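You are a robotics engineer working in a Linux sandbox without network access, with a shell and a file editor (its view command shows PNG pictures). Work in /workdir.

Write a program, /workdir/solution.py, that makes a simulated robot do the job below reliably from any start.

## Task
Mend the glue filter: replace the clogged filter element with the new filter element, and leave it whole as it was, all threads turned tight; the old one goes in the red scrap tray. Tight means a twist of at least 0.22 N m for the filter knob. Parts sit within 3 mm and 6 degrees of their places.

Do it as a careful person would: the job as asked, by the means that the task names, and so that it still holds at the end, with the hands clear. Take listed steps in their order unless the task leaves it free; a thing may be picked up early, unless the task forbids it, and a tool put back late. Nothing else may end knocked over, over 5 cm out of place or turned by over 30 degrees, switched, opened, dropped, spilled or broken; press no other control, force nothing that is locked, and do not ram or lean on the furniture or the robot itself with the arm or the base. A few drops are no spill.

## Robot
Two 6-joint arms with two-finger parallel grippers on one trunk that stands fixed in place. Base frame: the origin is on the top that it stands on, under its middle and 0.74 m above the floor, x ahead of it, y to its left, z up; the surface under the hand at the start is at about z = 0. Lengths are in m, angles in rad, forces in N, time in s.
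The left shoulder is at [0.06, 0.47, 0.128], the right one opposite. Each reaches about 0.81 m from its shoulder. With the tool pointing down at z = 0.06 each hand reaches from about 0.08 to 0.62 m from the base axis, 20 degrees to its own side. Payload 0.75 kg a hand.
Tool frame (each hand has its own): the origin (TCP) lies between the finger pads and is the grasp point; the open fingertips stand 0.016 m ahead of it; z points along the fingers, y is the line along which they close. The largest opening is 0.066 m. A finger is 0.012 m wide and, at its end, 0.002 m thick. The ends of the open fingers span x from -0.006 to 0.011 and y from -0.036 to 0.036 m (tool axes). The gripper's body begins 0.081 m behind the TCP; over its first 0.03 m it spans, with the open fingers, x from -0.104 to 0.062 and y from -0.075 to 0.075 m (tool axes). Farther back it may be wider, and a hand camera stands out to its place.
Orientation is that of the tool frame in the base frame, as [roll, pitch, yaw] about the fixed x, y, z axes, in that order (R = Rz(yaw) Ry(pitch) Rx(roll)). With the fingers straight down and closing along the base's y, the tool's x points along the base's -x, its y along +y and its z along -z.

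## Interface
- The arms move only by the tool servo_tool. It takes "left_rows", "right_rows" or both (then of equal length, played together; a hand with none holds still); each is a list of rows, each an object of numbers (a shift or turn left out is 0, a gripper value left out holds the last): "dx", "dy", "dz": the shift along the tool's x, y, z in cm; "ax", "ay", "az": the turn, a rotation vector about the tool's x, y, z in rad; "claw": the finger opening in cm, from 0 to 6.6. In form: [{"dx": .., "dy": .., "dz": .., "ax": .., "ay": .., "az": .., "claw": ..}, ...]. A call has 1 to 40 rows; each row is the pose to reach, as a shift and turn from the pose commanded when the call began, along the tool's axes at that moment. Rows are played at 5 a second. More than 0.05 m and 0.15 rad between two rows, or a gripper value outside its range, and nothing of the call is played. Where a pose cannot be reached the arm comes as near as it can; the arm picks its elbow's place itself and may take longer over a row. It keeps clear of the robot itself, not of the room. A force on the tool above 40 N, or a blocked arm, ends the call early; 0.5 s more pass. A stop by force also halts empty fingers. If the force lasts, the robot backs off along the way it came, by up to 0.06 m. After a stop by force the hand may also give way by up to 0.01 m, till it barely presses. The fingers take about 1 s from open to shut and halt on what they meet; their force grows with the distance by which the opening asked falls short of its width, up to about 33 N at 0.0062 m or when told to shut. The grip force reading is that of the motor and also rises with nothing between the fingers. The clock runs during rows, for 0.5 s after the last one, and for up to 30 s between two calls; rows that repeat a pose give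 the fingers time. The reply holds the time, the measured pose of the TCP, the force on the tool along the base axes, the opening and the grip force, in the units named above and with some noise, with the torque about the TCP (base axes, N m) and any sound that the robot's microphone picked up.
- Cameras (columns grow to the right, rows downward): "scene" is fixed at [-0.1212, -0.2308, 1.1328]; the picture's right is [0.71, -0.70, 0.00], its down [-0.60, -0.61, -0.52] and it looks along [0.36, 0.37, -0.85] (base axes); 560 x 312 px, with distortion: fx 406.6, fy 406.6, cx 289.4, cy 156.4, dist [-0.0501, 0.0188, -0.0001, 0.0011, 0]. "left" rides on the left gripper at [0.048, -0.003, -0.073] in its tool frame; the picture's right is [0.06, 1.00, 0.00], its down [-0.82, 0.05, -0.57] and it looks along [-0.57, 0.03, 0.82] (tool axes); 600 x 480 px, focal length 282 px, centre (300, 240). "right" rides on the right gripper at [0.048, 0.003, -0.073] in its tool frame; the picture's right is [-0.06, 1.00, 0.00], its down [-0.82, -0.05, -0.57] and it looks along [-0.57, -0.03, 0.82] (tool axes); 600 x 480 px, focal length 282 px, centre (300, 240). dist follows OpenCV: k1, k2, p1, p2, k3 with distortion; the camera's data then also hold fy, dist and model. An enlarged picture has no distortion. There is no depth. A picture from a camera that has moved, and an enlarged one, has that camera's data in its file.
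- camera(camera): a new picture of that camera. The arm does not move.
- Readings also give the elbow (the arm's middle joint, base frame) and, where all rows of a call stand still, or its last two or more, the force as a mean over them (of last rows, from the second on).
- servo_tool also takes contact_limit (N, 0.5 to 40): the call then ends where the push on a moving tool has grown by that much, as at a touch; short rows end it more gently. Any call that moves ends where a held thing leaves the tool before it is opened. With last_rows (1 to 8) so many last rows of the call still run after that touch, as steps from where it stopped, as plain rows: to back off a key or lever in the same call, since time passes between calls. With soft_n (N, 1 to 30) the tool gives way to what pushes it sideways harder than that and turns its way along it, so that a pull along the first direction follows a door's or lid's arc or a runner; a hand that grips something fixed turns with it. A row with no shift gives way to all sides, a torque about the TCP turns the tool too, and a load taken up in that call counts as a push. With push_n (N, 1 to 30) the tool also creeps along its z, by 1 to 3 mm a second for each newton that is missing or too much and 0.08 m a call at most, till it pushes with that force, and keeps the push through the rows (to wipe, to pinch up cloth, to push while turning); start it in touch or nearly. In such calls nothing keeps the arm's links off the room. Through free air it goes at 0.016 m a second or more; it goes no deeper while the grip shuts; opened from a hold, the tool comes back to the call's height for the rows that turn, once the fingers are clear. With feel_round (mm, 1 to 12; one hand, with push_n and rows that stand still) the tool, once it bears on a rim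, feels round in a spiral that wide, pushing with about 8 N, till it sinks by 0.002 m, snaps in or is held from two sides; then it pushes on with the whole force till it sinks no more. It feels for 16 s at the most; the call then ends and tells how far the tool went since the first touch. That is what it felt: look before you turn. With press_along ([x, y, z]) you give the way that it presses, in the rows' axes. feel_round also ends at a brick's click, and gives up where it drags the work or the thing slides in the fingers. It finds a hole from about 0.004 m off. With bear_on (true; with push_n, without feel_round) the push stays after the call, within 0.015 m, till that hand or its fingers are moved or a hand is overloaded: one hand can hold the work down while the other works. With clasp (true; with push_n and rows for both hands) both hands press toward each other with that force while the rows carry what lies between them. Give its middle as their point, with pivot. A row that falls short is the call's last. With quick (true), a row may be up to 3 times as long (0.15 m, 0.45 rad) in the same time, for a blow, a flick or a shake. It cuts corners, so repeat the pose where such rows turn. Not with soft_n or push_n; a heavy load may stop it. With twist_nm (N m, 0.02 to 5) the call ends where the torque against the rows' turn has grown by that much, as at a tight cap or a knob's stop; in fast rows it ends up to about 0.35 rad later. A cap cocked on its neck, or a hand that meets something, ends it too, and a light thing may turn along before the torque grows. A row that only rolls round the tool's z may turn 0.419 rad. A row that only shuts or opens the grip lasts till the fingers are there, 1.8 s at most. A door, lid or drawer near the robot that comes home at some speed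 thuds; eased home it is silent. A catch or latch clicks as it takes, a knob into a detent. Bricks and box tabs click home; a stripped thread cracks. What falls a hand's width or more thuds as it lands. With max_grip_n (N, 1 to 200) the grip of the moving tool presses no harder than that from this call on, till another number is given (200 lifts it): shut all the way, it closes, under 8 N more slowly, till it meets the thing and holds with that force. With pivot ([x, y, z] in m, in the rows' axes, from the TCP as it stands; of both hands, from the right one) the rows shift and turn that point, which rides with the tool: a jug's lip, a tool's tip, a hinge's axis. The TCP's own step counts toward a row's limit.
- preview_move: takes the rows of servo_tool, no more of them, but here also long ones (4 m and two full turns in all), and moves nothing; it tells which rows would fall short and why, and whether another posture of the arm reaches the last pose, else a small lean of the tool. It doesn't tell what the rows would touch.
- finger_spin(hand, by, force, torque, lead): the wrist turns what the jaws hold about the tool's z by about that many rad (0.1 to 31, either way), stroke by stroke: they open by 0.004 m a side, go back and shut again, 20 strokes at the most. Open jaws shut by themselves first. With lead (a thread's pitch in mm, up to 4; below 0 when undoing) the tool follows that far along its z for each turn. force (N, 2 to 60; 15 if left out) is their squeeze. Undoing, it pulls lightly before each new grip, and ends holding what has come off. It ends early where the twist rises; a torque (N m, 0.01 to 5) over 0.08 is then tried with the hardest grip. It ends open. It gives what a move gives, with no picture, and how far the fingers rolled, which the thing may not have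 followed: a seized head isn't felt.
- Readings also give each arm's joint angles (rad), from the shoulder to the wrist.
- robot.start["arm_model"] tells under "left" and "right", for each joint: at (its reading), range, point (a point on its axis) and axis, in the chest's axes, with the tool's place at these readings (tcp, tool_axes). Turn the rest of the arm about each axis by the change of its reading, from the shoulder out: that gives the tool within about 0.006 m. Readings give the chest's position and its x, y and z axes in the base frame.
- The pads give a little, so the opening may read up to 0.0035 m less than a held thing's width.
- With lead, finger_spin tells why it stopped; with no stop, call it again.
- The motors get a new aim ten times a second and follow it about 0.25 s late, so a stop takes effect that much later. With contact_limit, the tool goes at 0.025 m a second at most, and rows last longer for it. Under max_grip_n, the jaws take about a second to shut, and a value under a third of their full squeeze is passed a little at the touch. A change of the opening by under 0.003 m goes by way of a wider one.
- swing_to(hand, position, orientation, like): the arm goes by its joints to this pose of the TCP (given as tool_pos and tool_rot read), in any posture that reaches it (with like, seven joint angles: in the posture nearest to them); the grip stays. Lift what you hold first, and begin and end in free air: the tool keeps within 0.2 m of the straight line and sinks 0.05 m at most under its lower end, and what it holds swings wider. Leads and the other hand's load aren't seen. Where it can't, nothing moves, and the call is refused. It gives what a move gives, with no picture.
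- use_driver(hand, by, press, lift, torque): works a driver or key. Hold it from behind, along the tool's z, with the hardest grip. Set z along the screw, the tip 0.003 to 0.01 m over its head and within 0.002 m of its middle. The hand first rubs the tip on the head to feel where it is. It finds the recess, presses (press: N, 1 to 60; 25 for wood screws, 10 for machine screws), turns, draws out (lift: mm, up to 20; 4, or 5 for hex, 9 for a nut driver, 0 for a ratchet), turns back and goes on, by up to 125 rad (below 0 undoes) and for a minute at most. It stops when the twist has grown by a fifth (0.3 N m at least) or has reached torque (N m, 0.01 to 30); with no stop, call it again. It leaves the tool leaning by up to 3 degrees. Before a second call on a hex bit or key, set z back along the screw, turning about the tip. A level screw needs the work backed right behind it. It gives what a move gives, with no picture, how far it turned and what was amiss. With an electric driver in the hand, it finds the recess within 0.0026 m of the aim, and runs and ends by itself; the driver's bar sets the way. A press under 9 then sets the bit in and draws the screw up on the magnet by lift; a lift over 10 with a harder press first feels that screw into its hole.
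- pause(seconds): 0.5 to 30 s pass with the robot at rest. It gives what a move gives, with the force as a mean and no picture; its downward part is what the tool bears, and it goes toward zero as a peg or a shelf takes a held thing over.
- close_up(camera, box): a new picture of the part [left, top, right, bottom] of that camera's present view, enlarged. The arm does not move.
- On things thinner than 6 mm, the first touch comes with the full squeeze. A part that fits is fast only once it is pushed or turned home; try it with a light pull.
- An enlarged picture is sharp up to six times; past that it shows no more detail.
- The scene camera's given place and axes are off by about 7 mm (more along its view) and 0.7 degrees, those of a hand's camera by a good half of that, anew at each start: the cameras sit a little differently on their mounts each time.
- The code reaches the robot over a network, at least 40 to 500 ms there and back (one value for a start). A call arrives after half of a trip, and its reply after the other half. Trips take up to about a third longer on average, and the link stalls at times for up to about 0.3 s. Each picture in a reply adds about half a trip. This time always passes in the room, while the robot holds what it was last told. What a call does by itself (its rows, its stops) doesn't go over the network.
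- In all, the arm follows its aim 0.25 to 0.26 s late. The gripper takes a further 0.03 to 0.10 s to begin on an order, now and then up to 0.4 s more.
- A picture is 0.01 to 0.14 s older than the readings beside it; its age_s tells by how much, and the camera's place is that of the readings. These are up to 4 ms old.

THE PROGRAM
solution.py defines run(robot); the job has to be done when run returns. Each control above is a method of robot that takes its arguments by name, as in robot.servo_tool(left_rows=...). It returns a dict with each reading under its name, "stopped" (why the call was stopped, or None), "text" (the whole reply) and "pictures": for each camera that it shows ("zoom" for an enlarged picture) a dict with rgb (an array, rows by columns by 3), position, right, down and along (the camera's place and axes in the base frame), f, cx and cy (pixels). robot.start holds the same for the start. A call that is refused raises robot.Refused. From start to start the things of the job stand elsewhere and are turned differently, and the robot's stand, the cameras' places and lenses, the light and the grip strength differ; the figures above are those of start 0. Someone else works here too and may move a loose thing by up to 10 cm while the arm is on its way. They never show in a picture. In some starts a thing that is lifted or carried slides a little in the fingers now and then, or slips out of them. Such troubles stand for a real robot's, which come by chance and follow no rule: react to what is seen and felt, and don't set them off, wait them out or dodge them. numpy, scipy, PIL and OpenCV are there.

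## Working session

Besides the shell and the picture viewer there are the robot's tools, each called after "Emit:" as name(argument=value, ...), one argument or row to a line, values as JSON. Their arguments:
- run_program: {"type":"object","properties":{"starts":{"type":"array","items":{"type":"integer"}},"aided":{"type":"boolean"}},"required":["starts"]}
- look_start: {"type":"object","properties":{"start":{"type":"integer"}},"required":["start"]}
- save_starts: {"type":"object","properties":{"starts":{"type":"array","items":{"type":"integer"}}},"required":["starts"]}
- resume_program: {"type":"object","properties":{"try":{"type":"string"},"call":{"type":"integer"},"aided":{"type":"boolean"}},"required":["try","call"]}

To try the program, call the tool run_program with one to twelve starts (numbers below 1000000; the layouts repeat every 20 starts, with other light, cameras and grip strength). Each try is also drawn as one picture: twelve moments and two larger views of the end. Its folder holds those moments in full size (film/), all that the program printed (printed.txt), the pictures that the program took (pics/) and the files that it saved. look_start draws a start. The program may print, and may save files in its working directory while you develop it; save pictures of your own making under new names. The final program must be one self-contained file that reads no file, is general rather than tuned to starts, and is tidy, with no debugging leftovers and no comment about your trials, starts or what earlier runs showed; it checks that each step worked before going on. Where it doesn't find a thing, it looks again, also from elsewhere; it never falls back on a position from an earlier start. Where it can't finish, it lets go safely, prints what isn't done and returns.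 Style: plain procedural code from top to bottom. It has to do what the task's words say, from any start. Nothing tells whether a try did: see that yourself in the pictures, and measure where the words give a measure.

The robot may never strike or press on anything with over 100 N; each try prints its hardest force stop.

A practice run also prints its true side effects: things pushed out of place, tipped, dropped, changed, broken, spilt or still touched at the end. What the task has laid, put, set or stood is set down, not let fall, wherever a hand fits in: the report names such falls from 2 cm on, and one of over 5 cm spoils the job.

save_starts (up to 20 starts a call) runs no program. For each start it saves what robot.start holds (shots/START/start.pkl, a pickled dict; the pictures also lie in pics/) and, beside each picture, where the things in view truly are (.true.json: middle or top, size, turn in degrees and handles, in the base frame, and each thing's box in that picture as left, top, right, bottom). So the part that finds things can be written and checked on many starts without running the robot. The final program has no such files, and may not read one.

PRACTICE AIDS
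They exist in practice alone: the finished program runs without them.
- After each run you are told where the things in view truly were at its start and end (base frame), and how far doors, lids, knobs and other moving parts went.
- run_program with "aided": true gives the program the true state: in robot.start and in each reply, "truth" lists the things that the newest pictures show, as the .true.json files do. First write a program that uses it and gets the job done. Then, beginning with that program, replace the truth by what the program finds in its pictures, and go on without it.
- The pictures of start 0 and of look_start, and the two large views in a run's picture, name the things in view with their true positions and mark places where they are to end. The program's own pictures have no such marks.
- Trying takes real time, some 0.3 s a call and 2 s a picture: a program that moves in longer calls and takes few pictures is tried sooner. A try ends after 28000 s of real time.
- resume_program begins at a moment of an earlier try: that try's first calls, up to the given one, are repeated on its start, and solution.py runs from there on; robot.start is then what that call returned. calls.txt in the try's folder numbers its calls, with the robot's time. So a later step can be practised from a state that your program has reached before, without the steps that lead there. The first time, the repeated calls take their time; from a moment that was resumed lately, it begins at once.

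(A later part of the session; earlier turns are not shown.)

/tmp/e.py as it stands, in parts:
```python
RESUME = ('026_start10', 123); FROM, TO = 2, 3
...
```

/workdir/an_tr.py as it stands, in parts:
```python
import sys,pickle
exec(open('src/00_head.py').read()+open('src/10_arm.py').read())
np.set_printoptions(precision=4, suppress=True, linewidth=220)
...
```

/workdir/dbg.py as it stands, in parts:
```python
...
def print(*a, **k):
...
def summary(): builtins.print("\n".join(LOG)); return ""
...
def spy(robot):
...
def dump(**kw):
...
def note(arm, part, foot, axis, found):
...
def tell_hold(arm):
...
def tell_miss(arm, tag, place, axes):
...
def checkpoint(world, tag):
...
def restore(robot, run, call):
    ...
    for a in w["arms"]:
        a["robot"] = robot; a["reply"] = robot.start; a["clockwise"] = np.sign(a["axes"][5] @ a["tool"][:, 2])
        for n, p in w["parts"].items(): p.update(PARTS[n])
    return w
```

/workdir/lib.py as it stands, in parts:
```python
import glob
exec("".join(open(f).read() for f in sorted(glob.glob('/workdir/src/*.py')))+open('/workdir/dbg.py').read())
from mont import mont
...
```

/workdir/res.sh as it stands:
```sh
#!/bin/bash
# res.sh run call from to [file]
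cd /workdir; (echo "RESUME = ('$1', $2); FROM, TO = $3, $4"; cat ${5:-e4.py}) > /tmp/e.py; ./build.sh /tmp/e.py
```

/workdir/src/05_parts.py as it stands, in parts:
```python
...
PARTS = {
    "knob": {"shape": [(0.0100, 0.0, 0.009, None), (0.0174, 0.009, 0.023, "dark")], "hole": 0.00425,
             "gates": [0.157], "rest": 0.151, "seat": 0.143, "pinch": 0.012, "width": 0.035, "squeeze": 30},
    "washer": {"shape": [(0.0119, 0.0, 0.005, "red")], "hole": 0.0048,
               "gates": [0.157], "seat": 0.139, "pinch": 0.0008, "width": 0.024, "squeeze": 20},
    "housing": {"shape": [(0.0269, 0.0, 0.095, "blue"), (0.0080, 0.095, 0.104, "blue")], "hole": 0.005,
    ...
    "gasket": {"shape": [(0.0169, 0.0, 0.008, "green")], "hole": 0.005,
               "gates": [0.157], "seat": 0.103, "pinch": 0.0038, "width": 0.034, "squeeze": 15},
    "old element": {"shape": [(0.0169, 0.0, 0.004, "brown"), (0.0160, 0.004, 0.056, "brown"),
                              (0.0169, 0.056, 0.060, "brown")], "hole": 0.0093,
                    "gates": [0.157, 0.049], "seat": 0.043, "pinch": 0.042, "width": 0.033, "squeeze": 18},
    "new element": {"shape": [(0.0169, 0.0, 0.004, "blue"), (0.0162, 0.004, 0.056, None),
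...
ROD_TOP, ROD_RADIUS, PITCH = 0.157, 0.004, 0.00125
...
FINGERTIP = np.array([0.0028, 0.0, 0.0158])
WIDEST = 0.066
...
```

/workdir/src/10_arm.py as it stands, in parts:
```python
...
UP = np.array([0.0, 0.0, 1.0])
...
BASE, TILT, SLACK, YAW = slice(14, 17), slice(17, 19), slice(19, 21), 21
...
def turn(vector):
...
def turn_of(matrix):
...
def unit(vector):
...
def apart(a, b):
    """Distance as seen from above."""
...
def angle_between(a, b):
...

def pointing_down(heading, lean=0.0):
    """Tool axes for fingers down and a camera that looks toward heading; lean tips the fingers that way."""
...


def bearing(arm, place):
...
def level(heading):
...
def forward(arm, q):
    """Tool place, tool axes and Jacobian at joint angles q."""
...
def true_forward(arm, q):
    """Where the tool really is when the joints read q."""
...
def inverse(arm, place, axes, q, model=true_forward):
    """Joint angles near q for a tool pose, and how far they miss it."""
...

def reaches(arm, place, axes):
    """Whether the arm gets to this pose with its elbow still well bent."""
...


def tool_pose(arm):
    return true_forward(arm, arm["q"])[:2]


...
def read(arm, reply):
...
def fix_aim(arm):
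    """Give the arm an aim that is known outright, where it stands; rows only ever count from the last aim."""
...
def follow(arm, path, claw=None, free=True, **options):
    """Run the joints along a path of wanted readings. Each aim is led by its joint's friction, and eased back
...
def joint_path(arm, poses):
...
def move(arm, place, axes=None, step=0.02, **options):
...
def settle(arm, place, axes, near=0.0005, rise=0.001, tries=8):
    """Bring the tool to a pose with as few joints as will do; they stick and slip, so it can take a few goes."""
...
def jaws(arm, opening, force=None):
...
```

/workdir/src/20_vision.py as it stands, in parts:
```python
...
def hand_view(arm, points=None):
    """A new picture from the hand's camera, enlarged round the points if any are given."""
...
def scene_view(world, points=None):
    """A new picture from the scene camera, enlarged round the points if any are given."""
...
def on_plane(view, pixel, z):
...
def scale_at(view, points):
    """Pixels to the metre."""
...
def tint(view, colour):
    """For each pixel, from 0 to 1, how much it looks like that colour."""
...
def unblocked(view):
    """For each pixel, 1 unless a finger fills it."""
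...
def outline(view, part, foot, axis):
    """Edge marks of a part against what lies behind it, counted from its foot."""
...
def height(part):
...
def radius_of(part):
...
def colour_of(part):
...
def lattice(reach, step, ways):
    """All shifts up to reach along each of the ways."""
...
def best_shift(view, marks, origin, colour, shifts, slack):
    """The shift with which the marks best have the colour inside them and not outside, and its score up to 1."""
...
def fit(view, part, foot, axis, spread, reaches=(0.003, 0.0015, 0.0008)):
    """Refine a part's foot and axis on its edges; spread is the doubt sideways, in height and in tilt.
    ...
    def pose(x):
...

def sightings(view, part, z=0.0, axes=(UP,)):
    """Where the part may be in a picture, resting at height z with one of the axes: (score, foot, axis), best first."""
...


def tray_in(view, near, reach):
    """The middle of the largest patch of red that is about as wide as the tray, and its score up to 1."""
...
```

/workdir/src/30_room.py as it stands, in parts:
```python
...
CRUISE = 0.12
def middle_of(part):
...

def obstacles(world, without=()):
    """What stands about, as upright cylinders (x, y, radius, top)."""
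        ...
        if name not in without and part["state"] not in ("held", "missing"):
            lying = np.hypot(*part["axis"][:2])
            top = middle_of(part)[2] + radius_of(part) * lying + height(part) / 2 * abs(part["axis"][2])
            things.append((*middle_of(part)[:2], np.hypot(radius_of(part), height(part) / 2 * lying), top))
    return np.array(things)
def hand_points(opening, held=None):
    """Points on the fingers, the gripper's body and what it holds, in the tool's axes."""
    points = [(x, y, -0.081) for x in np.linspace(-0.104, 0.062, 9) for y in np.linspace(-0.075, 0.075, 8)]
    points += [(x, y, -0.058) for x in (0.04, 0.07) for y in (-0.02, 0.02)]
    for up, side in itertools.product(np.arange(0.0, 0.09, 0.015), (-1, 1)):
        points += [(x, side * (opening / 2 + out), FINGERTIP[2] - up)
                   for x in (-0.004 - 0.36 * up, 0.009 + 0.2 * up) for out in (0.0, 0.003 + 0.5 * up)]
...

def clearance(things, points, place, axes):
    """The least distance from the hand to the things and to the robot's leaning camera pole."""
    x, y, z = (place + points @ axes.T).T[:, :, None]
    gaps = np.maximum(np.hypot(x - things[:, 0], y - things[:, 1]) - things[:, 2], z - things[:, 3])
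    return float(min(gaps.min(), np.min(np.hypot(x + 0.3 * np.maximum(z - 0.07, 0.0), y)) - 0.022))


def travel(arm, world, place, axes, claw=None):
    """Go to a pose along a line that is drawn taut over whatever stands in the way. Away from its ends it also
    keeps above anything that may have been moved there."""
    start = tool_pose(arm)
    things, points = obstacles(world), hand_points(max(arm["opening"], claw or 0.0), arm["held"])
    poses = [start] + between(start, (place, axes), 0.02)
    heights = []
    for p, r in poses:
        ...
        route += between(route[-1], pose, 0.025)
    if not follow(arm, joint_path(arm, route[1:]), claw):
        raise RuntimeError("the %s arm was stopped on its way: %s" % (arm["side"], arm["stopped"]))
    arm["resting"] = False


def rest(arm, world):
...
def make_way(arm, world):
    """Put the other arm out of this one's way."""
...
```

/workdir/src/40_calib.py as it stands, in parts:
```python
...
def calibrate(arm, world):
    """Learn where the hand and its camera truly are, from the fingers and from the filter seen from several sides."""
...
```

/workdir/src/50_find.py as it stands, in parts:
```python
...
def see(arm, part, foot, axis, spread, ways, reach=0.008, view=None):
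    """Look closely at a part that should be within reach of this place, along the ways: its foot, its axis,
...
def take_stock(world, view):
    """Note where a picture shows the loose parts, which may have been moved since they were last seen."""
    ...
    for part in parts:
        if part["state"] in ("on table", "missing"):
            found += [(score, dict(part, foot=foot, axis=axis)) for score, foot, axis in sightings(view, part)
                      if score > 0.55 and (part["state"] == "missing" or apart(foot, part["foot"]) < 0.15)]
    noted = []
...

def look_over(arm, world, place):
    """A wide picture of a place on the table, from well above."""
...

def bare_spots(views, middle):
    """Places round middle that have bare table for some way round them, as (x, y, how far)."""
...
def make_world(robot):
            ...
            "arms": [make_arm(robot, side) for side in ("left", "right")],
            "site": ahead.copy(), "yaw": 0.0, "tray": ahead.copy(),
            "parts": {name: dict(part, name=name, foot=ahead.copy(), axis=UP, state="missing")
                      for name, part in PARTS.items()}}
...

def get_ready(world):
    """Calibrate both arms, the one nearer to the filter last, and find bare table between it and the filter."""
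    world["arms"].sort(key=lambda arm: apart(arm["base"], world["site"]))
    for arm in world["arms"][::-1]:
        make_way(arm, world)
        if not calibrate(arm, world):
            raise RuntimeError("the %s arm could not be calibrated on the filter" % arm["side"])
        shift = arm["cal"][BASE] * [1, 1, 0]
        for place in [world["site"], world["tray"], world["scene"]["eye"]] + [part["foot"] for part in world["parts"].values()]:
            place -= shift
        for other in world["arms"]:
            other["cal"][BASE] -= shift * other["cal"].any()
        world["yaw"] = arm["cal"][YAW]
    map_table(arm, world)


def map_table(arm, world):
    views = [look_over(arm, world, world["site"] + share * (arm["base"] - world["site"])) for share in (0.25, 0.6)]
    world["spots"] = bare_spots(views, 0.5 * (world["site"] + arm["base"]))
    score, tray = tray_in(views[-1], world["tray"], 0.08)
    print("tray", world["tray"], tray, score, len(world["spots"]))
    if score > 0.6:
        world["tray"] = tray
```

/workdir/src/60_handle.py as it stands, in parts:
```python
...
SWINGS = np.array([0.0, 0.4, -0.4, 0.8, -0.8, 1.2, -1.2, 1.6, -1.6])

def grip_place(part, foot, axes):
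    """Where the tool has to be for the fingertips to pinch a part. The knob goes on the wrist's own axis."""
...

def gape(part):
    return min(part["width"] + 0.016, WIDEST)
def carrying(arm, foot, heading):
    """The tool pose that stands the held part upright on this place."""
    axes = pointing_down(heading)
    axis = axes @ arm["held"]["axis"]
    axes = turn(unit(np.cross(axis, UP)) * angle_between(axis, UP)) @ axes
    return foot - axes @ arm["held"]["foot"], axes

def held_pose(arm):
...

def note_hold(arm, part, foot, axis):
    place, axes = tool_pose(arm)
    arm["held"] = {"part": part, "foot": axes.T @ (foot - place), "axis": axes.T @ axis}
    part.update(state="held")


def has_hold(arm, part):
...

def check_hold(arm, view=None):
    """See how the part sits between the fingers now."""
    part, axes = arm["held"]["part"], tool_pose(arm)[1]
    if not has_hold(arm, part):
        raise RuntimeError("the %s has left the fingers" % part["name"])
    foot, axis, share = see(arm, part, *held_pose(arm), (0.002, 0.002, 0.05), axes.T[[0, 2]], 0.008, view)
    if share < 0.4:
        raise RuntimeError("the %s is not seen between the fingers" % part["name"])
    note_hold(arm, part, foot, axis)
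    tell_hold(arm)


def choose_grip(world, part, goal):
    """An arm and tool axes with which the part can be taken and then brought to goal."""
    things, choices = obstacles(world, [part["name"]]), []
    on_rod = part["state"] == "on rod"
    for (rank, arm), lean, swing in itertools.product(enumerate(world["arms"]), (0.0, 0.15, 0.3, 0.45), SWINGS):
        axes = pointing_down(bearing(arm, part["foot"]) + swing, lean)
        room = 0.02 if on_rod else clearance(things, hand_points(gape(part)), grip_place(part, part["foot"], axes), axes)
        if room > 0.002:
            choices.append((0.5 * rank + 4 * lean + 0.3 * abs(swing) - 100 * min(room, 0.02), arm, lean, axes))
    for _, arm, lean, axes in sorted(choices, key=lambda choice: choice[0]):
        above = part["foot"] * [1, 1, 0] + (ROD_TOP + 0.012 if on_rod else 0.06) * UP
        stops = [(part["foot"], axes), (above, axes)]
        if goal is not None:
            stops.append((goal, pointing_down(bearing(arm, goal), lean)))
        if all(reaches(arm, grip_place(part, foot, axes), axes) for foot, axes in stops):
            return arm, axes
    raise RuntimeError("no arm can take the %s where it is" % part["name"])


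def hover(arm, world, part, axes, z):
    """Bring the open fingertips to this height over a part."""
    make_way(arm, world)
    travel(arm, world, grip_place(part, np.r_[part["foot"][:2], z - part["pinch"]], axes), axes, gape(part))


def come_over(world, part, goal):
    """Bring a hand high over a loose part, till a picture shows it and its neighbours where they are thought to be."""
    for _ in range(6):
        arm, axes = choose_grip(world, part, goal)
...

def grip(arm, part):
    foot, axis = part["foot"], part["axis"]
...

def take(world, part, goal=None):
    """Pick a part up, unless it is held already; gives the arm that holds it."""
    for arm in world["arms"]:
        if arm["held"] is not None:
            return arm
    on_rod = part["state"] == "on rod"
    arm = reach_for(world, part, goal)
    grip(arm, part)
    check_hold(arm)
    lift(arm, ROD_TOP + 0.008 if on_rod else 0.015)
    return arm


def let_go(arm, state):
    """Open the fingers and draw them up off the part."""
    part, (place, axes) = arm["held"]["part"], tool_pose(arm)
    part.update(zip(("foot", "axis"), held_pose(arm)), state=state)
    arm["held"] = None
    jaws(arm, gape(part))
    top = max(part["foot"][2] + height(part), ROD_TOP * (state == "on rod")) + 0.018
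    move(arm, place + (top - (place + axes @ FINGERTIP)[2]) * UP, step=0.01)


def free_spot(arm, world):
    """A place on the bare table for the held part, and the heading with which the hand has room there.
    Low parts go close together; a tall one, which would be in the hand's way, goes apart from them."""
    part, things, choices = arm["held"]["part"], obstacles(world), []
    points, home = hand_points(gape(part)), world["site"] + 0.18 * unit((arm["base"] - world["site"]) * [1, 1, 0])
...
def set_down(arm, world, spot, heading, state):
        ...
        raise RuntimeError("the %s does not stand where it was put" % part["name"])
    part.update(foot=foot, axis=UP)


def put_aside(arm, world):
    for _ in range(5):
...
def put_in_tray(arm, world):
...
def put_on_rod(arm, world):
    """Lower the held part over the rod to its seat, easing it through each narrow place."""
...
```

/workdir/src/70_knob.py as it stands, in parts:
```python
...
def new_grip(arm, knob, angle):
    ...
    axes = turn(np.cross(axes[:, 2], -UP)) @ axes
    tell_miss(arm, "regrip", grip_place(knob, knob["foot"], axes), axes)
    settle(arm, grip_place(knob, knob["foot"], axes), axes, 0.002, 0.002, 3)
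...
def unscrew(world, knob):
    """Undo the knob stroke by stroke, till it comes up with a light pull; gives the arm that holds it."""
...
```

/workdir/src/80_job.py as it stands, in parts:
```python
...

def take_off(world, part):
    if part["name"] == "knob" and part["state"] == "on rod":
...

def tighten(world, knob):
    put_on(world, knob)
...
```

```bash
cd /workdir; cut -c1-200 runs/030_start10/log.txt | head -40
```

```text
  see #125 housing on rod foot [148.3  19.8  35.1] moved [-0.1 -0.7  0.1] tilt [-0.   0.4] share 0.59 TRUE [0.148, 0.02, 0.087] foot [0.035, 0.139] tilt 0
   hover left t 302.8 miss [  0.4  -0.7 104.4] deg [-0.3 -0.  -0. ] F [1.2, -2.2, 1.0]
   down left t 309.7 miss [0.7 0.4 0.9] deg [-0.   0.2  0. ] F [0.3, 0.8, -0.3]
   settled left t 309.7 miss [0.7 0.4 0.9] deg [-0.   0.2  0. ] F [0.3, 0.8, -0.3]
grip left t 311.3 p [149.4  18.1  89.8] tilt [-0.21 -0.03] w 52.6 g 28.3 F [-0.1, 0.2, 0.2] M [0.15, -0.04, -0.02] 
  see #128 housing held foot [148.6  20.7  35.4] moved [0.2 0.2 0.4] tilt [ 0.1 -0. ] share 0.73 TRUE [0.148, 0.02, 0.087] foot [0.035, 0.139] tilt 0
  hold [ 2.7 -0.1 54.5] [-0.  -0.2]
lifted left t 316.8 p [150.8  18.4 219.3] tilt [-0.47  0.16] w 52.6 g 27.5 F [0.7, -3.0, -0.5] M [0.07, 0.0, -0.02] 
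   ! left 318.9 stopped in row 6 (left hand): the held thing left the tool; the commanded pose is now the measured one []
Trying again: the left arm was stopped on its way: stopped in row 6 (left hand): the held thing left the tool; the commanded pose is now the measured one
  stock knob 0.83 [108. 202.  -0.] 0.8
  stock new element 0.57 [  55. -164.   -0.] 0.9
  stock new element 0.61 [  55. -164.   -0.] 0.4
  stock knob 0.76 [107. 199.  -0.] 3.7
  stock knob 0.95 [107. 203.  -0.] 4.5
  stock washer 0.94 [ 97. 261.   0.] 0.8
  stock new element 0.55 [  55. -164.   -0.] 0.5
  stock knob 0.73 [107. 197.  -0.] 5.9
  stock new element 0.63 [  56. -165.   -0.] 1.8
FAILED the housing is nowhere to be seen
```

```bash
cd /workdir; python3 - <<'EOF'
def sub(path, old, new, count=1):
    s=open(path).read(); assert old in s, (path, old[:60]); open(path,'w').write(s.replace(old,new) if count==0 else s.replace(old,new,count))
def between(path, a, b, new):
    s=open(path).read(); i=s.index(a); j=s.index(b,i) if b else len(s); open(path,'w').write(s[:i]+new+s[j:])

# ---- arm
between('src/10_arm.py','def reaches','def tool_pose','''def posture(arm, place, axes):
    """Joint angles for a tool pose, starting from an unwound wrist, and how far they miss it."""
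    guess = np.array([bearing(arm, place) * arm["axes"][0, 2], 0.2, 1.3, 0.0, 1.5, 0.0])
    _, unrolled, jac = forward(arm, guess)
    guess[5] = turn_of(axes @ unrolled.T) @ jac[3:, 5]
    return inverse(arm, place, axes, guess)


def reaches(arm, place, axes):
    """Whether the arm gets to this pose with its elbow and its wrist still well bent."""
    q, miss = posture(arm, place, axes)
    return miss < 1e-3 and q[2] > 0.4 and q[4] > 0.3


''')
sub('src/10_arm.py','def pointing_down','''def tipping(axis):
    """The shortest turn from upright to this axis."""
    return turn(unit(np.cross(UP, axis) + [1e-9, 0.0, 0.0]) * angle_between(UP, axis))


def pointing_down''')

# ---- room
sub('src/30_room.py','''    points += [(x, y, -0.058) for x in (0.04, 0.07) for y in (-0.02, 0.02)]
''','''    points += [(x, y, -0.058) for x in (0.04, 0.07) for y in (-0.02, 0.02)]
    points += [(x, y, z) for x in (-0.05, 0.05) for y in (-0.04, 0.04) for z in (-0.14, -0.2, -0.26)]
''')
between('src/30_room.py','def clearance','def travel','''def clearance(things, points, place, axes):
    """The least distance from the hand to the things and to the robot's leaning camera pole, and from its body
    to the table."""
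    x, y, z = (place + points @ axes.T).T[:, :, None]
    gaps = np.maximum(np.hypot(x - things[:, 0], y - things[:, 1]) - things[:, 2], z - things[:, 3])
    pole = np.hypot(x + 0.3 * np.maximum(z - 0.07, 0.0), y) - 0.022
    return float(min(gaps.min(), pole.min(), z[points[:, 2] < -0.055].min()))


''')
sub('src/30_room.py','''    poses = [start] + between(start, (place, axes), 0.02)
''','''    end = posture(arm, place, axes)[0]
    shares = np.linspace(0, 1, int(max(np.linalg.norm(place - start[0]) / 0.02, np.abs(end - arm["q"]).max() / 0.1)) + 2)
    poses = [(start[0] + share * (place - start[0]), true_forward(arm, arm["q"] + share * (end - arm["q"]))[1])
             for share in shares]
''')
sub('src/30_room.py','''    if not follow(arm, joint_path(arm, route[1:]), claw):
        raise RuntimeError("the %s arm was stopped on its way: %s" % (arm["side"], arm["stopped"]))
    arm["resting"] = False''','''    arm["resting"] = False
    if not follow(arm, joint_path(arm, route[1:]), claw) or np.linalg.norm(tool_pose(arm)[0] - place) > 0.03:
        raise RuntimeError("the %s arm did not get through (%s)" % (arm["side"], arm["stopped"]))''')
sub('src/30_room.py','''def obstacles(''','''def span_of(part, axis):
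    """How far below and above its foot a part reaches when it has this axis."""
    ends = [z * axis[2] + side * radius * np.hypot(*axis[:2])
            for radius, low, high, _ in part["shape"] for z in (low, high) for side in (-1, 1)]
    return min(ends), max(ends)


def obstacles(''')
sub('src/30_room.py','''            lying = np.hypot(*part["axis"][:2])
            top = middle_of(part)[2] + radius_of(part) * lying + height(part) / 2 * abs(part["axis"][2])
            things.append((*middle_of(part)[:2], np.hypot(radius_of(part), height(part) / 2 * lying), top))''','''            radius = np.hypot(radius_of(part), height(part) / 2 * np.hypot(*part["axis"][:2]))
            things.append((*middle_of(part)[:2], radius, part["foot"][2] + span_of(part, part["axis"])[1]))''')

# ---- vision
between('src/20_vision.py','def sightings','def tray_in','''def patches(view, part, z):
    """Where patches of a part's colour and about its size would be, if they were at height z."""
    mask = (tint(view, colour_of(part)) * unblocked(view) > 0.7).astype(np.uint8)
    _, _, stats, centres = cv2.connectedComponentsWithStats(mask)
    radius, found = radius_of(part), []
    for area, centre in zip(stats[1:, 4], centres[1:]):
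        middle = on_plane(view, centre, z)
        size = area / scale_at(view, middle) ** 2
        if 0.5 * radius ** 2 < size < 8 * radius * (radius + height(part)) and apart(middle, np.zeros(3)) < 0.7:
            found.append(middle)
    return found


def sightings(view, part, z=0.0, axes=(UP,)):
    """Where a part may be in a picture, resting at height z with one of the axes: (score, foot, axis), best first."""
    slack, found = max(0.0015, 0.07 * radius_of(part)), []
    for axis in axes:
        middle = 0.6 * height(part) * axis
        for patch in patches(view, part, z - span_of(part, axis)[0] + middle[2]):
            foot = patch - middle
            for reach, step in ((0.008 + 0.6 * height(part), 2 * slack), (3 * slack, slack / 2)):
                score, shift = best_shift(view, outline(view, part, foot, axis), foot, colour_of(part),
                                          lattice(reach, step, np.eye(3)[:2]), max(slack, step))
                foot = foot + shift
            found.append((score, foot, axis))
    return sorted(found, key=lambda sighting: -sighting[0])


''')

# ---- find
between('src/50_find.py','def look_over','def bare_spots','''def stand_over(arm, world, place):
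    """Bring a hand to where its camera sees a place on the table from well above."""
    heading = bearing(arm, place)
    for back, lean in itertools.product(np.arange(0.02, 0.5, 0.03), (0.0, 0.3)):
        spot, axes = np.r_[place[:2], 0.26] - (back + 0.26 * lean) * level(heading), pointing_down(heading, lean)
        if apart(spot, arm["base"]) < 0.2:
            spot = np.r_[arm["base"][:2], 0.26] + 0.2 * level(heading)
        if clearance(obstacles(world), hand_points(WIDEST), spot, axes) > 0.03 and reaches(arm, spot, axes):
            make_way(arm, world)
            travel(arm, world, spot, axes, None if arm["held"] else WIDEST)
            break
    return arm


def search(world, last):
    """Move the hands over a thing's last place and then all round there, giving each time the arm to look with."""
    ring = [reach * level(angle) for reach in (0.12, 0.26) for angle in np.arange(6) * np.pi / 3]
    for place in last * [1, 1, 0] + np.array([np.zeros(3)] + ring):
        yield stand_over(min(world["arms"], key=lambda arm: apart(arm["base"], place)), world, place)


def note_pose(world, part, foot, axis):
    """Take over a pose that was seen; what is nearly upright, on the table or round the rod, is just that."""
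    if axis[2] < 0 and part.get("reversible"):
        foot, axis = foot + height(part) * axis, -axis
    part.update(foot=foot, axis=axis)
    on_rod = apart(middle_of(part), world["site"]) < 0.015 and axis[2] > 0.9 and foot[2] > 0.028
    part["state"] = "on rod" if on_rod else "on table"
    if angle_between(axis, UP) < (0.06 if height(part) > 0.03 else 0.2):
        middle = world["site"] if on_rod else middle_of(part)
        part.update(foot=np.r_[middle[:2], foot[2] * (foot[2] > 0.0025)], axis=UP)


def is_standing(part):
    return part["state"] == "on table" and part["axis"][2] == 1.0 and part["foot"][2] == 0.0


def is_seated(part):
    return part["state"] == "on rod" and part["foot"][2] < part.get("rest", part["seat"]) + 0.0025


def find_on_rod(arm, world, part):
    """Whether the part is seen upright on the rod, on its seat or above it."""
    site = world["site"]
    corners = [site + z * UP + (radius_of(part) + 0.006) * level(k * np.pi / 4)
               for z in (part["seat"], max(part["seat"] + height(part), ROD_TOP) + 0.008) for k in range(8)]
    reach = (ROD_TOP - part["seat"]) / 2 + 0.002
    foot, axis, share = see(arm, part, site + (ROD_TOP + part["seat"]) / 2 * UP, UP, (0.001, 0.003, 0.02), [UP], reach,
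                            hand_view(arm, corners))
    if share > 0.45:
        note_pose(world, part, foot, axis)
    return share > 0.45


def pose_in(view, world, part):
    """The pose, of all in which a part may have come to rest, that a picture bears out best: share, foot, axis."""
    axes = [np.sin(tilt) * level(yaw) + np.cos(tilt) * UP
            for tilt, count in ((0.0, 1), (0.2, 6), (np.pi / 2, 24), (2.2, 12), (np.pi, 1))
            for yaw in np.arange(count) * 2 * np.pi / count]
    guesses = sightings(view, part, 0.0, axes)[:6] + sightings(view, part, 0.035, axes)[:3]
    guesses += sightings(view, part, part["seat"] + 0.015, axes[:7])[:3]
    others = [other for other in world["parts"].values() if other is not part and other["state"] == "on table"]
    found = [(0.0, part["foot"], UP)]
    for _, foot, axis in guesses:
        foot, axis, share = fit(view, part, foot, axis, (0.01, 0.01, 0.15), (0.008, 0.004, 0.002, 0.001))
        middle, lowest = foot + axis * height(part) / 2, foot[2] + span_of(part, axis)[0]
        borne = -0.006 < lowest < (0.16 if apart(middle, world["site"]) < 0.07 else 0.012)
        print("    guess", np.round(foot * 1000), np.round(axis, 2), round(share, 2), round(lowest * 1000, 1))
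        if borne and all(apart(middle, middle_of(other)) > 0.015 for other in others):
            found.append((share, foot, axis))
    return max(found, key=lambda pose: pose[0])


def find(world, part):
    """Look for a part in any pose: first on the rod if it was near that, then in every patch of its colour."""
    last, part["state"] = middle_of(part), "missing"
    if apart(last, world["site"]) < 0.04:
        arm = world["arms"][0]
        make_way(arm, world)
        travel(arm, world, world["site"] + (ROD_TOP + 0.07) * UP, pointing_down(bearing(arm, world["site"])), WIDEST)
        if find_on_rod(arm, world, part):
            return
    reach = height(part) + radius_of(part)
    for arm in search(world, last):
        for patch in sorted(patches(hand_view(arm), part, height(part) / 2), key=lambda patch: apart(patch, last))[:4]:
            view = hand_view(arm, patch + reach * np.vstack([np.eye(3), -np.eye(3)]))
            share, foot, axis = pose_in(view, world, part)
            note(arm, part, patch, UP, (foot, axis, share))
            if share > 0.5:
                return note_pose(world, part, foot, axis)
    raise RuntimeError("the %s is nowhere to be seen" % part["name"])


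def find_tray(world):
    for arm in search(world, world["tray"]):
        score, tray = tray_in(hand_view(arm), world["tray"], 0.4)
        if score > 0.6:
            world["tray"] = tray
            return
    raise RuntimeError("the tray is nowhere to be seen")


def find_at_start(world, part, z):
    """The foot of a part that rests at height z: from the scene camera, borne out by an enlarged picture,
    or else from the hands."""
    for wide in (world["scene"], None):
        for _, foot, _ in sightings(wide or scene_view(world), part, z)[:3]:
            closer = sightings(scene_view(world, foot + lattice(0.12, 0.12, np.eye(3))), part, z)
            print("  start", part["name"], np.round(foot, 3), [(round(s, 2), np.round(f, 3)) for s, f, _ in closer[:3]])
            if closer and closer[0][0] > 0.45:
                return closer[0][1]
    for arm in search(world, world["site"]):
        for score, foot, _ in sightings(hand_view(arm), part, z):
            if score > 0.5:
                return foot
    raise RuntimeError("the %s is nowhere to be seen" % part["name"])


''')
between('src/50_find.py','def get_ready',None,'''def get_ready(world):
    """Calibrate both arms, the one nearer to the filter last, and find bare table between each and the filter."""
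    world["arms"].sort(key=lambda arm: apart(arm["base"], world["site"]))
    for arm in world["arms"][::-1]:
        make_way(arm, world)
        if not calibrate(arm, world):
            raise RuntimeError("the %s arm could not be calibrated on the filter" % arm["side"])
        shift = arm["cal"][BASE] * [1, 1, 0]
        places = [world["site"], world["tray"], world["spots"], world["scene"]["eye"]]
        for place in places + [part["foot"] for part in world["parts"].values()]:
            place -= shift
        for other in world["arms"]:
            other["cal"][BASE] -= shift * other["cal"].any()
        world["yaw"] = arm["cal"][YAW]
        map_table(arm, world)


def map_table(arm, world):
    way = arm["base"] - world["site"]
    views = [hand_view(stand_over(arm, world, world["site"] + share * way)) for share in (0.25, 0.6)]
    world["spots"] = np.vstack([world["spots"], bare_spots(views, world["site"] + 0.5 * way)])
    score, tray = tray_in(views[-1], world["tray"], 0.08)
    print("tray", world["tray"], tray, score, len(world["spots"]))
    if score > 0.75:
        world["tray"] = tray
''')
sub('src/50_find.py','"tray": ahead.copy(),','"tray": ahead.copy(), "spots": np.zeros((0, 3)),')
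sub('src/50_find.py','''        if part["state"] in ("on table", "missing"):
            found += [(score, dict(part, foot=foot, axis=axis)) for score, foot, axis in sightings(view, part)
                      if score > 0.55 and (part["state"] == "missing" or apart(foot, part["foot"]) < 0.15)]''','''        if is_standing(part):
            found += [(score, dict(part, foot=foot * [1, 1, 0])) for score, foot, _ in sightings(view, part)
                      if score > 0.5 and apart(foot, part["foot"]) < 0.15]''')

# ---- handle
between('src/60_handle.py','def grip_place','def gape','''def has_fallen(axis):
    return axis[2] < 0.9


def grip_place(part, axes):
    """Where the tool has to be for the fingertips to pinch a part. The knob goes on the wrist's own axis,
    and a fallen part is taken by its upper end."""
    if has_fallen(part["axis"]):
        return part["foot"] + 0.7 * height(part) * part["axis"] - axes @ (FINGERTIP - [0.0, 0.0, 0.005])
    return part["foot"] + part["pinch"] * part["axis"] - axes @ (FINGERTIP * [part["name"] != "knob", 1, 1])


''')
sub('src/60_handle.py','''    axis = axes @ arm["held"]["axis"]
    axes = turn(unit(np.cross(axis, UP)) * angle_between(axis, UP)) @ axes
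''','''    axes = tipping(axes @ arm["held"]["axis"]).T @ axes
''')
between('src/60_handle.py','def check_hold','def grip(','''def check_hold(arm, view=None):
    """See how the part sits between the fingers now; if it isn't as it was, try it slid and swung about them."""
    part, (place, axes) = arm["held"]["part"], tool_pose(arm)
    if not has_hold(arm, part):
        raise RuntimeError("the %s has left the fingers" % part["name"])
    (foot, axis), tips, ways = held_pose(arm), place + axes @ FINGERTIP, axes.T[[0, 2]]
    best = see(arm, part, foot, axis, (0.002, 0.002, 0.05), ways, 0.008, view)
    if best[2] < 0.45:
        view = hand_view(arm)
        swings = [turn(axes[:, 1] * angle) for angle in np.arange(-1.2, 1.3, 0.15)]
        best = max((see(arm, part, tips + swing @ (foot - tips), swing @ axis, (0.005, 0.005, 0.1), ways, 0.04, view)
                    for swing in swings), key=lambda found: found[2])
    if best[2] < 0.4:
        raise RuntimeError("the %s is not seen between the fingers" % part["name"])
    note_hold(arm, part, *best[:2])
    tell_hold(arm)


def grips(arm, part):
    """Ways to take a part, as (cost, lean toward its axis, tool axes)."""
    if has_fallen(part["axis"]):
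        yaw = np.arctan2(part["axis"][1], part["axis"][0])
        ways = [(0.3 * abs(lean - 0.9), yaw + np.pi * (side < 0), side * lean)
                for side in (-1, 1) for lean in (0.7, 0.8, 0.9, 1.05, 1.2, 1.3)]
    else:
        ways = [(4 * lean + 0.3 * abs(swing), bearing(arm, part["foot"]) + swing, lean)
                for lean in (0.0, 0.15, 0.3, 0.45) for swing in SWINGS]
    return [(cost, lean, tipping(part["axis"]) @ pointing_down(heading, lean)) for cost, heading, lean in ways]


def way_in(part, axes):
    """The pose from which the open fingers go straight on to their grip, clear of the part and of the rod."""
    way = UP if has_fallen(part["axis"]) else part["axis"]
    top = max(part["foot"][2] + span_of(part, part["axis"])[1], ROD_TOP * (part["state"] == "on rod"))
    place = grip_place(part, axes)
    return place + way * (top + 0.018 - (place + axes @ FINGERTIP)[2]), axes


def can_bring(arm, part, axes, lean, goal):
    """Whether an arm that grips a part with these tool axes can lift it and stand it on the goal, or on the table."""
    place = grip_place(part, axes)
    rise = ROD_TOP + 0.012 - part["foot"][2] if part["state"] == "on rod" else 0.06
    if not all(reaches(arm, stop, axes) for stop in (place, way_in(part, axes)[0], place + rise * UP)):
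        return False
    holding = dict(arm, held={"part": part, "foot": axes.T @ (part["foot"] - place), "axis": axes.T @ part["axis"]})
    if has_fallen(part["axis"]):
        return hand_points(WIDEST)[:76].dot(carrying(holding, np.zeros(3), 0.0)[1][2]).min() + \\
            carrying(holding, np.zeros(3), 0.0)[0][2] > 0.012
    return goal is None or reaches(arm, *carrying(holding, goal, bearing(arm, goal)))


def choose_grip(world, part, goal):
    """An arm and tool axes with which the part can be taken and then brought to goal. Of grips that went wrong
    before, it thinks less."""
    things, choices = obstacles(world, [part["name"]]), []
    for rank, arm in enumerate(world["arms"]):
        for cost, lean, axes in grips(arm, part):
            room = clearance(things, hand_points(gape(part)), grip_place(part, axes), axes)
            room = 0.02 if part["state"] == "on rod" else min(room, 0.02)
            cost += 0.5 * sum(np.linalg.norm(axes - other) < 0.3 for other in part["failed"])
            choices.append((cost + 0.5 * rank - 100 * room, arm, lean, axes))
    for _, arm, lean, axes in sorted(choices, key=lambda choice: choice[0]):
        if can_bring(arm, part, axes, lean, goal):
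            return arm, axes
    raise RuntimeError("no arm can take the %s where it is" % part["name"])


def come_over(world, part, goal):
    """Bring a hand high over a standing part, till a picture shows it and its neighbours where they are thought
    to be; gives the arm and the tool axes for the grip."""
    for _ in range(6):
        arm, axes = choose_grip(world, part, goal)
        make_way(arm, world)
        if not is_standing(part):
            return arm, axes
        rise = max(CRUISE, height(part) + 0.05) - part["pinch"]
        travel(arm, world, grip_place(part, axes) + rise * UP, axes, gape(part))
        before = obstacles(world)
        if part["name"] not in take_stock(world, hand_view(arm)):
            find(world, part)
        elif np.abs(before - obstacles(world)).max() < 0.006:
            return arm, axes
    raise RuntimeError("the %s does not stay where it is" % part["name"])


def reach_for(world, part, goal=None):
    """Bring open fingers round a part, going by what the hand's camera sees of it."""
    arm, axes = come_over(world, part, goal)
    travel(arm, world, *way_in(part, axes), gape(part))
    if is_seated(part):
        foot, axis, share = see(arm, part, part["foot"], UP, (0.001, 0.001, 0.01), [UP], 0.002)
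    else:
        spread = (0.005, 0.001, 0.01) if is_standing(part) else (0.005, 0.005, 0.1)
        foot, axis, share = see(arm, part, part["foot"], part["axis"], spread, np.eye(3)[:2])
    if share < 0.4 or angle_between(axis, part["axis"]) > 0.15:
        raise RuntimeError("the %s is not where it was" % part["name"])
    if not is_seated(part):
        note_pose(world, part, foot, axis)
    part["failed"].append(axes)
    settle(arm, *way_in(part, axes), 0.002, 0.004)
    place = grip_place(part, axes)
    tell_miss(arm, "hover", place, axes)
    if not move(arm, place + 0.0005 * UP, axes, 0.007, free=False, contact_limit=20):
        raise RuntimeError("the fingers met something on the way down to the %s" % part["name"])
    tell_miss(arm, "down", place, axes)
    settle(arm, place, axes, 0.0015, 0.0015, 4)
    tell_miss(arm, "settled", place, axes)
    return arm


''')
sub('src/60_handle.py','''    note_hold(arm, part, foot, axis)


def lift''','''    note_hold(arm, part, foot, axis)
    part["failed"].pop()


def lift''')
between('src/60_handle.py','def take(','def free_spot','''def take(world, part, goal=None):
    """Pick a part up, unless it is held already; gives the arm that holds it."""
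    for arm in world["arms"]:
        if arm["held"] is not None:
            return arm
    arm = reach_for(world, part, goal)
    on_rod, askew = part["state"] == "on rod", part["axis"][2] < 1.0
    grip(arm, part)
    check_hold(arm)
    z, across = held_pose(arm)[0][2], tool_pose(arm)[1][:, 1]
    if on_rod and askew:
        move(arm, *carrying(arm, world["site"] + (z + 0.004) * UP, np.arctan2(-across[0], across[1])), 0.002, free=False)
    lift(arm, ROD_TOP + 0.01 if on_rod else z + (0.06 if askew else 0.015))
    return arm


def let_go(arm, state):
    """Open the fingers and draw them back off the part."""
    part, (place, axes) = arm["held"]["part"], tool_pose(arm)
    part.update(zip(("foot", "axis"), held_pose(arm)), state=state)
    arm["held"] = None
    jaws(arm, gape(part))
    top = max(part["foot"][2] + height(part), ROD_TOP * (state == "on rod")) + 0.018
    move(arm, place + (top - (place + axes @ FINGERTIP)[2]) * UP, step=0.01)


''')
sub('src/70_knob.py','grip_place(knob, knob["foot"], axes)','grip_place(knob, axes)',0)
sub('src/50_find.py','axis=UP, state="missing")','axis=UP, state="missing", failed=[])')
sub('src/60_handle.py','''    part.update(foot=foot, axis=UP)


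def put_aside''','''    part.update(foot=np.r_[foot[:2], spot[2]], axis=UP)


def put_aside''')
for n in ('"width": 0.024, "squeeze": 20','"width": 0.034, "squeeze": 15','"width": 0.033, "squeeze": 18'):
    sub('src/05_parts.py',n,n+', "reversible": True',0)

between('src/80_job.py','def take_off','def tighten','''def fetch(world, part, goal):
    """Take a part for a goal; one that sits askew in the fingers is first stood on the table and taken anew."""
    arm = take(world, part, goal)
    if -arm["held"]["axis"][2] < 0.85:
        put_aside(arm, world)
        arm = take(world, part, goal)
    return arm


def take_off(world, part):
    if part["name"] == "knob" and part["state"] == "on rod":
        unscrew(world, part)
    if not is_standing(part):
        put_aside(take(world, part), world)


def scrap(world, part):
    put_in_tray(fetch(world, part, world["tray"] + CRUISE * UP), world)


def put_on(world, part):
    if not is_seated(part):
        put_on_rod(fetch(world, part, world["site"] + (ROD_TOP + 0.012) * UP), world)


''')
sub('dbg.py','for n, p in w["parts"].items(): p.update(PARTS[n])','''for n, p in w["parts"].items():
            p.update(PARTS[n]); p.setdefault("failed", [])
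            if p["state"] == "on table" and p["axis"][2] == 1 and p["foot"][2] < 0.003: p["foot"][2] = 0.0''')
EOF
cat > e6.py <<'EOF'

def run(robot):
    spy(robot)
    world = restore(robot, *RESUME)
    try:
        part = world["parts"]["housing"]
        for arm in world["arms"]: fix_aim(arm)
        part.update(state="missing"); recover(world, part)
        for k, (step, name, words) in list(enumerate(STEPS))[FROM:TO]:
            persist(world, step, world["parts"][name]); checkpoint(world, "%d %s" % (k, words))
        print("DONE")
    except RuntimeError as e:
        print("FAILED", e)
    finally: dump(site=world["site"], arms={a["side"]: {k: v for k, v in a.items() if k not in ("robot", "views", "reply")} for a in world["arms"]})
    summary()
EOF
python3 - <<'EOF'
s=open('/workdir/dbg.py').read()
s=s.replace('''a["robot"] = robot; a["reply"] = robot.start;''','''a["robot"] = robot; a["reply"] = robot.start
        if a["side"] + "_tool_pos" in robot.start: read(a, robot.start)
        a["stopped"] = None;''')
open('/workdir/dbg.py','w').write(s)
EOF
./res.sh 026_start10 123 2 3 e6.py; sed -n 128,133p runs/030_start10/calls.txt; cat runs/030_start10/calls.txt | head -5
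```

```text
128 311.6 s close_up
129 316.8 s servo_tool
130 318.9 s servo_tool
131 319.8 s swing_to
132 322.0 s servo_tool
133 323.8 s servo_tool
1 0.9 s swing_to
2 1.9 s swing_to
3 2.3 s close_up
4 2.9 s close_up
5 8.2 s servo_tool
```

Emit:
resume_program(
  try="030_start10",
  call=131,
  aided=true,
)

```text
start 10: the program crashed; ended at 538 s after 60 calls; force stops 0; side effects: ft bowl is still touched; picture: runs/031_start10/film.png
truly, at the start (base frame, m): new filter element middle [0.054, -0.165, 0.03], turned -135.0 degrees; filter housing middle [0.148, 0.02, 0.087], turned -90.0 degrees; filter knob middle [0.148, 0.02, 0.155], turned -90.0 degrees; red scrap tray top [0.248, 0.3, 0.004], turned -90.0 degrees; red scrap tray middle [0.248, 0.3, 0.018], turned -90.0 degrees; leaflet middle [0.398, -0.048, 0.133], turned -97.0 degrees
truly, at the end (base frame, m): new filter element middle [0.054, -0.165, 0.03], turned -135.0 degrees; element gasket middle [0.148, 0.02, 0.107], turned -90.0 degrees; end disc middle [0.148, 0.02, 0.118], turned -90.0 degrees; filter housing middle [0.362, 0.289, 0.083], turned -53.0 degrees; filter knob middle [0.107, 0.202, 0.012], turned -171.0 degrees; clogged filter element middle [0.148, 0.02, 0.073], turned -90.0 degrees; red scrap tray top [0.246, 0.299, 0.004], turned -90.0 degrees; red scrap tray middle [0.246, 0.299, 0.018], turned -90.0 degrees; leaflet middle [0.415, -0.074, 0.133], turned -98.0 degrees
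Traceback (most recent call last):
  File "solution.py", line 1615, in run
    persist(world, step, world["parts"][name]); checkpoint(world, "%d %s" % (k, words))
    ~~~~~~~^^^^^^^^^^^^^^^^^^^^^^^^^^^^^^^^^^^
  File "solution.py", line 1531, in persist
    return step(world, part)
  File "solution.py", line 1510, in take_off
    put_aside(take(world, part), world)
    ~~~~~~~~~^^^^^^^^^^^^^^^^^^^^^^^^^^
  File "solution.py", line 1307, in put_aside
    view = look_down(arm, world, spot, heading)
  File "solution.py", line 1283, in look_down
    travel(arm, world, *carrying(arm, np.r_[spot[:2], CRUISE] + 0.03 * level(heading), heading))
    ~~~~~~^^^^^^^^^^^^^^^^^^^^^^^^^^^^^^^^^^^^^^^^^^^^^^^^^^^^^^^^^^^^^^^^^^^^^^^^^^^^^^^^^^^^^^
  File "solution.py", line 707, in travel
    if not follow(arm, joint_path(arm, route[1:]), claw) or np.linalg.norm(tool_pose(arm)[0] - place) > 0.03:
           ~~~~~~^^^^^^^^^^^^^^^^^^^^^^^^^^^^^^^^^^^^^^^
  File "solution.py", line 248, in follow
    if not play(arm, aims, claw, **options):
           ~~~~^^^^^^^^^^^^^^^^^^^^^^^^^^^^
  File "solution.py", line 225, in play
    reply = arm["robot"].servo_tool(**{arm["side"] + "_rows": rows}, **options)
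  File "solution.py", line 1567, in g
    r = f(**k)
Refused: row 35 steps farther than a row can; nothing moved
```

```bash
cd /workdir; cut -c1-200 runs/031_start10/log.txt | head -60
```

```text
   ! left 325.3 None ['heard: thud, thud']
  see #129 housing missing foot [148.4  20.5 134. ] moved [ 0.  0. 38.] tilt [0. 0.] share 0.00 TRUE [0.363, 0.29, 0.027] foot [-0.007, 0.061] tilt 90
    guess [  72. -127.   78.] [-0.86 -0.19 -0.47] 0.52 9.5
    guess [  72. -126.   78.] [-0.87 -0.18 -0.46] 0.52 9.8
    guess [  -5. -163.   81.] [ 0.52 -0.54 -0.66] 0.3 -2.2
    guess [  66. -121.   77.] [-0.4  -0.63 -0.67] 0.2 -6.5
    guess [ 19. -77.  60.] [ 0.51 -0.85 -0.1 ] 0.27 24.2
    guess [  69. -158.   52.] [-0.54  0.84  0.09] 0.27 25.1
    guess [  72. -130.   74.] [-0.91 -0.1  -0.39] 0.48 11.9
    guess [  70. -144.   62.] [-0.6   0.77  0.22] 0.31 36.0
    guess [  71. -137.   66.] [-0.79  0.52  0.32] 0.45 40.2
    guess [  46. -160.   55.] [-0.13 -0.21  0.97] 0.21 48.0
    guess [  44. -168.   52.] [ 0.27 -0.12  0.96] 0.01 43.7
    guess [  60. -175.   55.] [-0.2   0.    0.98] 0.0 50.0
  see #132 housing missing foot [  71.5 -126.6   77.5] moved [18.1 41.9 25.5] tilt [-49.5 -11. ] share 0.52 TRUE [0.363, 0.29, 0.027] foot [-0.007, 0.061] tilt 90
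  see #135 housing on table foot [  76.5 -135.6   85.5] moved [ 4.9 -9.1  7.9] tilt [-48.8  -7. ] share 0.07 TRUE [0.363, 0.29, 0.027] foot [-0.007, 0.061] tilt 90
Trying again: the housing is not where it was
    guess [  65. -160.   -8.] [ 0.08 -0.23  0.97] 0.17 -14.5
    guess [  57. -157.   -3.] [0.02 0.03 1.  ] 0.08 -3.7
    guess [  54. -157.    2.] [-0.26  0.01  0.97] 0.16 -5.2
    guess [  65. -155.  104.] [ 0.  0. -1.] 0.01 -0.0
    guess [ 44. -98.  83.] [ 0.11 -0.69 -0.71] 0.04 -4.0
    guess [  66. -161.    6.] [ 0.14 -0.03  0.99] 0.17 2.2
    guess [  66. -164.   40.] [ 0.03 -0.02  1.  ] 0.16 38.7
    guess [  64. -168.   40.] [-0.01 -0.2   0.98] 0.11 34.3
    guess [  68. -167.  142.] [-0.02  0.04 -1.  ] 0.17 37.3
    guess [  67. -163.   50.] [0. 0. 1.] 0.11 50.0
    guess [  58. -175.   55.] [ 0.1  -0.17  0.98] 0.07 50.0
    guess [  46. -165.   52.] [-0.18  0.05  0.98] 0.07 46.9
  see #140 housing missing foot [  66.  -160.6    6.1] moved [  9.8   4.3 -45.9] tilt [ 8.1 -1.5] share 0.17 TRUE [0.363, 0.29, 0.027] foot [-0.007, 0.061] tilt 90
    guess [315.  47.  56.] [ 0.32 -0.9  -0.28] 0.28 3.6
    guess [361. -32.  16.] [-0.24  0.95  0.2 ] 0.46 -10.1
    guess [366. -31.  21.] [-0.25  0.95  0.18] 0.51 -5.3
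    guess [288.  18.  71.] [ 0.77 -0.41 -0.49] 0.17 0.8
    guess [352.  65.  32.] [-0.05 -1.   -0.06] 0.04 0.2
    guess [357. -29.  19.] [-0.06  0.99  0.11] 0.31 -7.6
    guess [333. -50.  56.] [-0.26  0.95  0.18] 0.55 29.5
    guess [254.  22.  91.] [ 0.62 -0.77 -0.14] 0.25 51.2
    guess [246.   1. 110.] [ 0.77 -0.37 -0.52] 0.05 38.1
    guess [310. -29.  59.] [ 0.02 -0.23  0.97] 0.16 52.4
    guess [316. -27.  61.] [ 0.07 -0.26  0.96] 0.1 53.7
    guess [308. -28.  51.] [-0.07 -0.25  0.97] 0.19 44.1
  see #141 housing missing foot [366.4 -31.3  21.2] moved [ 37.1   9.1 -30.8] tilt [-14.3  54.5] share 0.51 TRUE [0.363, 0.29, 0.027] foot [-0.007, 0.061] tilt 90
  see #144 housing on table foot [374.4 -32.3  21.2] moved [ 8. -1.  0.] tilt [-14.3  54.5] share 0.00 TRUE [0.363, 0.29, 0.027] foot [-0.007, 0.061] tilt 90
Trying again: the housing is not where it was
    guess [ 262. -287.   18.] [0.64 0.76 0.08] 0.25 -8.8
    guess [ 324. -217.   23.] [-0.68 -0.73 -0.05] 0.5 -8.5
    guess [ 248. -206.   73.] [ 0.8  -0.24 -0.55] 0.41 -1.4
    guess [ 257. -276.   24.] [0.71 0.7  0.03] 0.28 -3.2
    guess [ 321. -211.   29.] [-0.61 -0.79 -0.09] 0.58 -5.8
    guess [ 253. -197.   73.] [ 0.74 -0.38 -0.56] 0.53 -2.7
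    guess [ 279. -102.  107.] [ 0.63  0.48 -0.6 ] 0.17 28.5
    guess [ 293. -130.   76.] [ 0.6   0.77 -0.2 ] 0.14 30.5
    guess [ 366. -188.  109.] [ 0.73  0.33 -0.6 ] 0.19 30.3
    guess [309. -25. 111.] [0.05 0.38 0.92] 0.22 100.3
    guess [329. -76.  63.] [-0.06 -0.24  0.97] 0.08 56.6
    guess [330. -54.  68.] [-0.27 -0.19  0.94] 0.11 59.0
  see #149 housing missing foot [ 321.4 -211.1   29.3] moved [ -24.3 -148.5  -22.7] tilt [-35.1 -45. ] share 0.58 TRUE [0.363, 0.29, 0.027] foot [-0.007, 0.061] tilt 90
  see #152 housing on table foot [ 331.2 -220.3   28.4] moved [ 9.8 -9.3 -0.9] tilt [-35.7 -44.6] share 0.03 TRUE [0.363, 0.29, 0.027] foot [-0.007, 0.061] tilt 90
Trying again: the housing is not where it was
```

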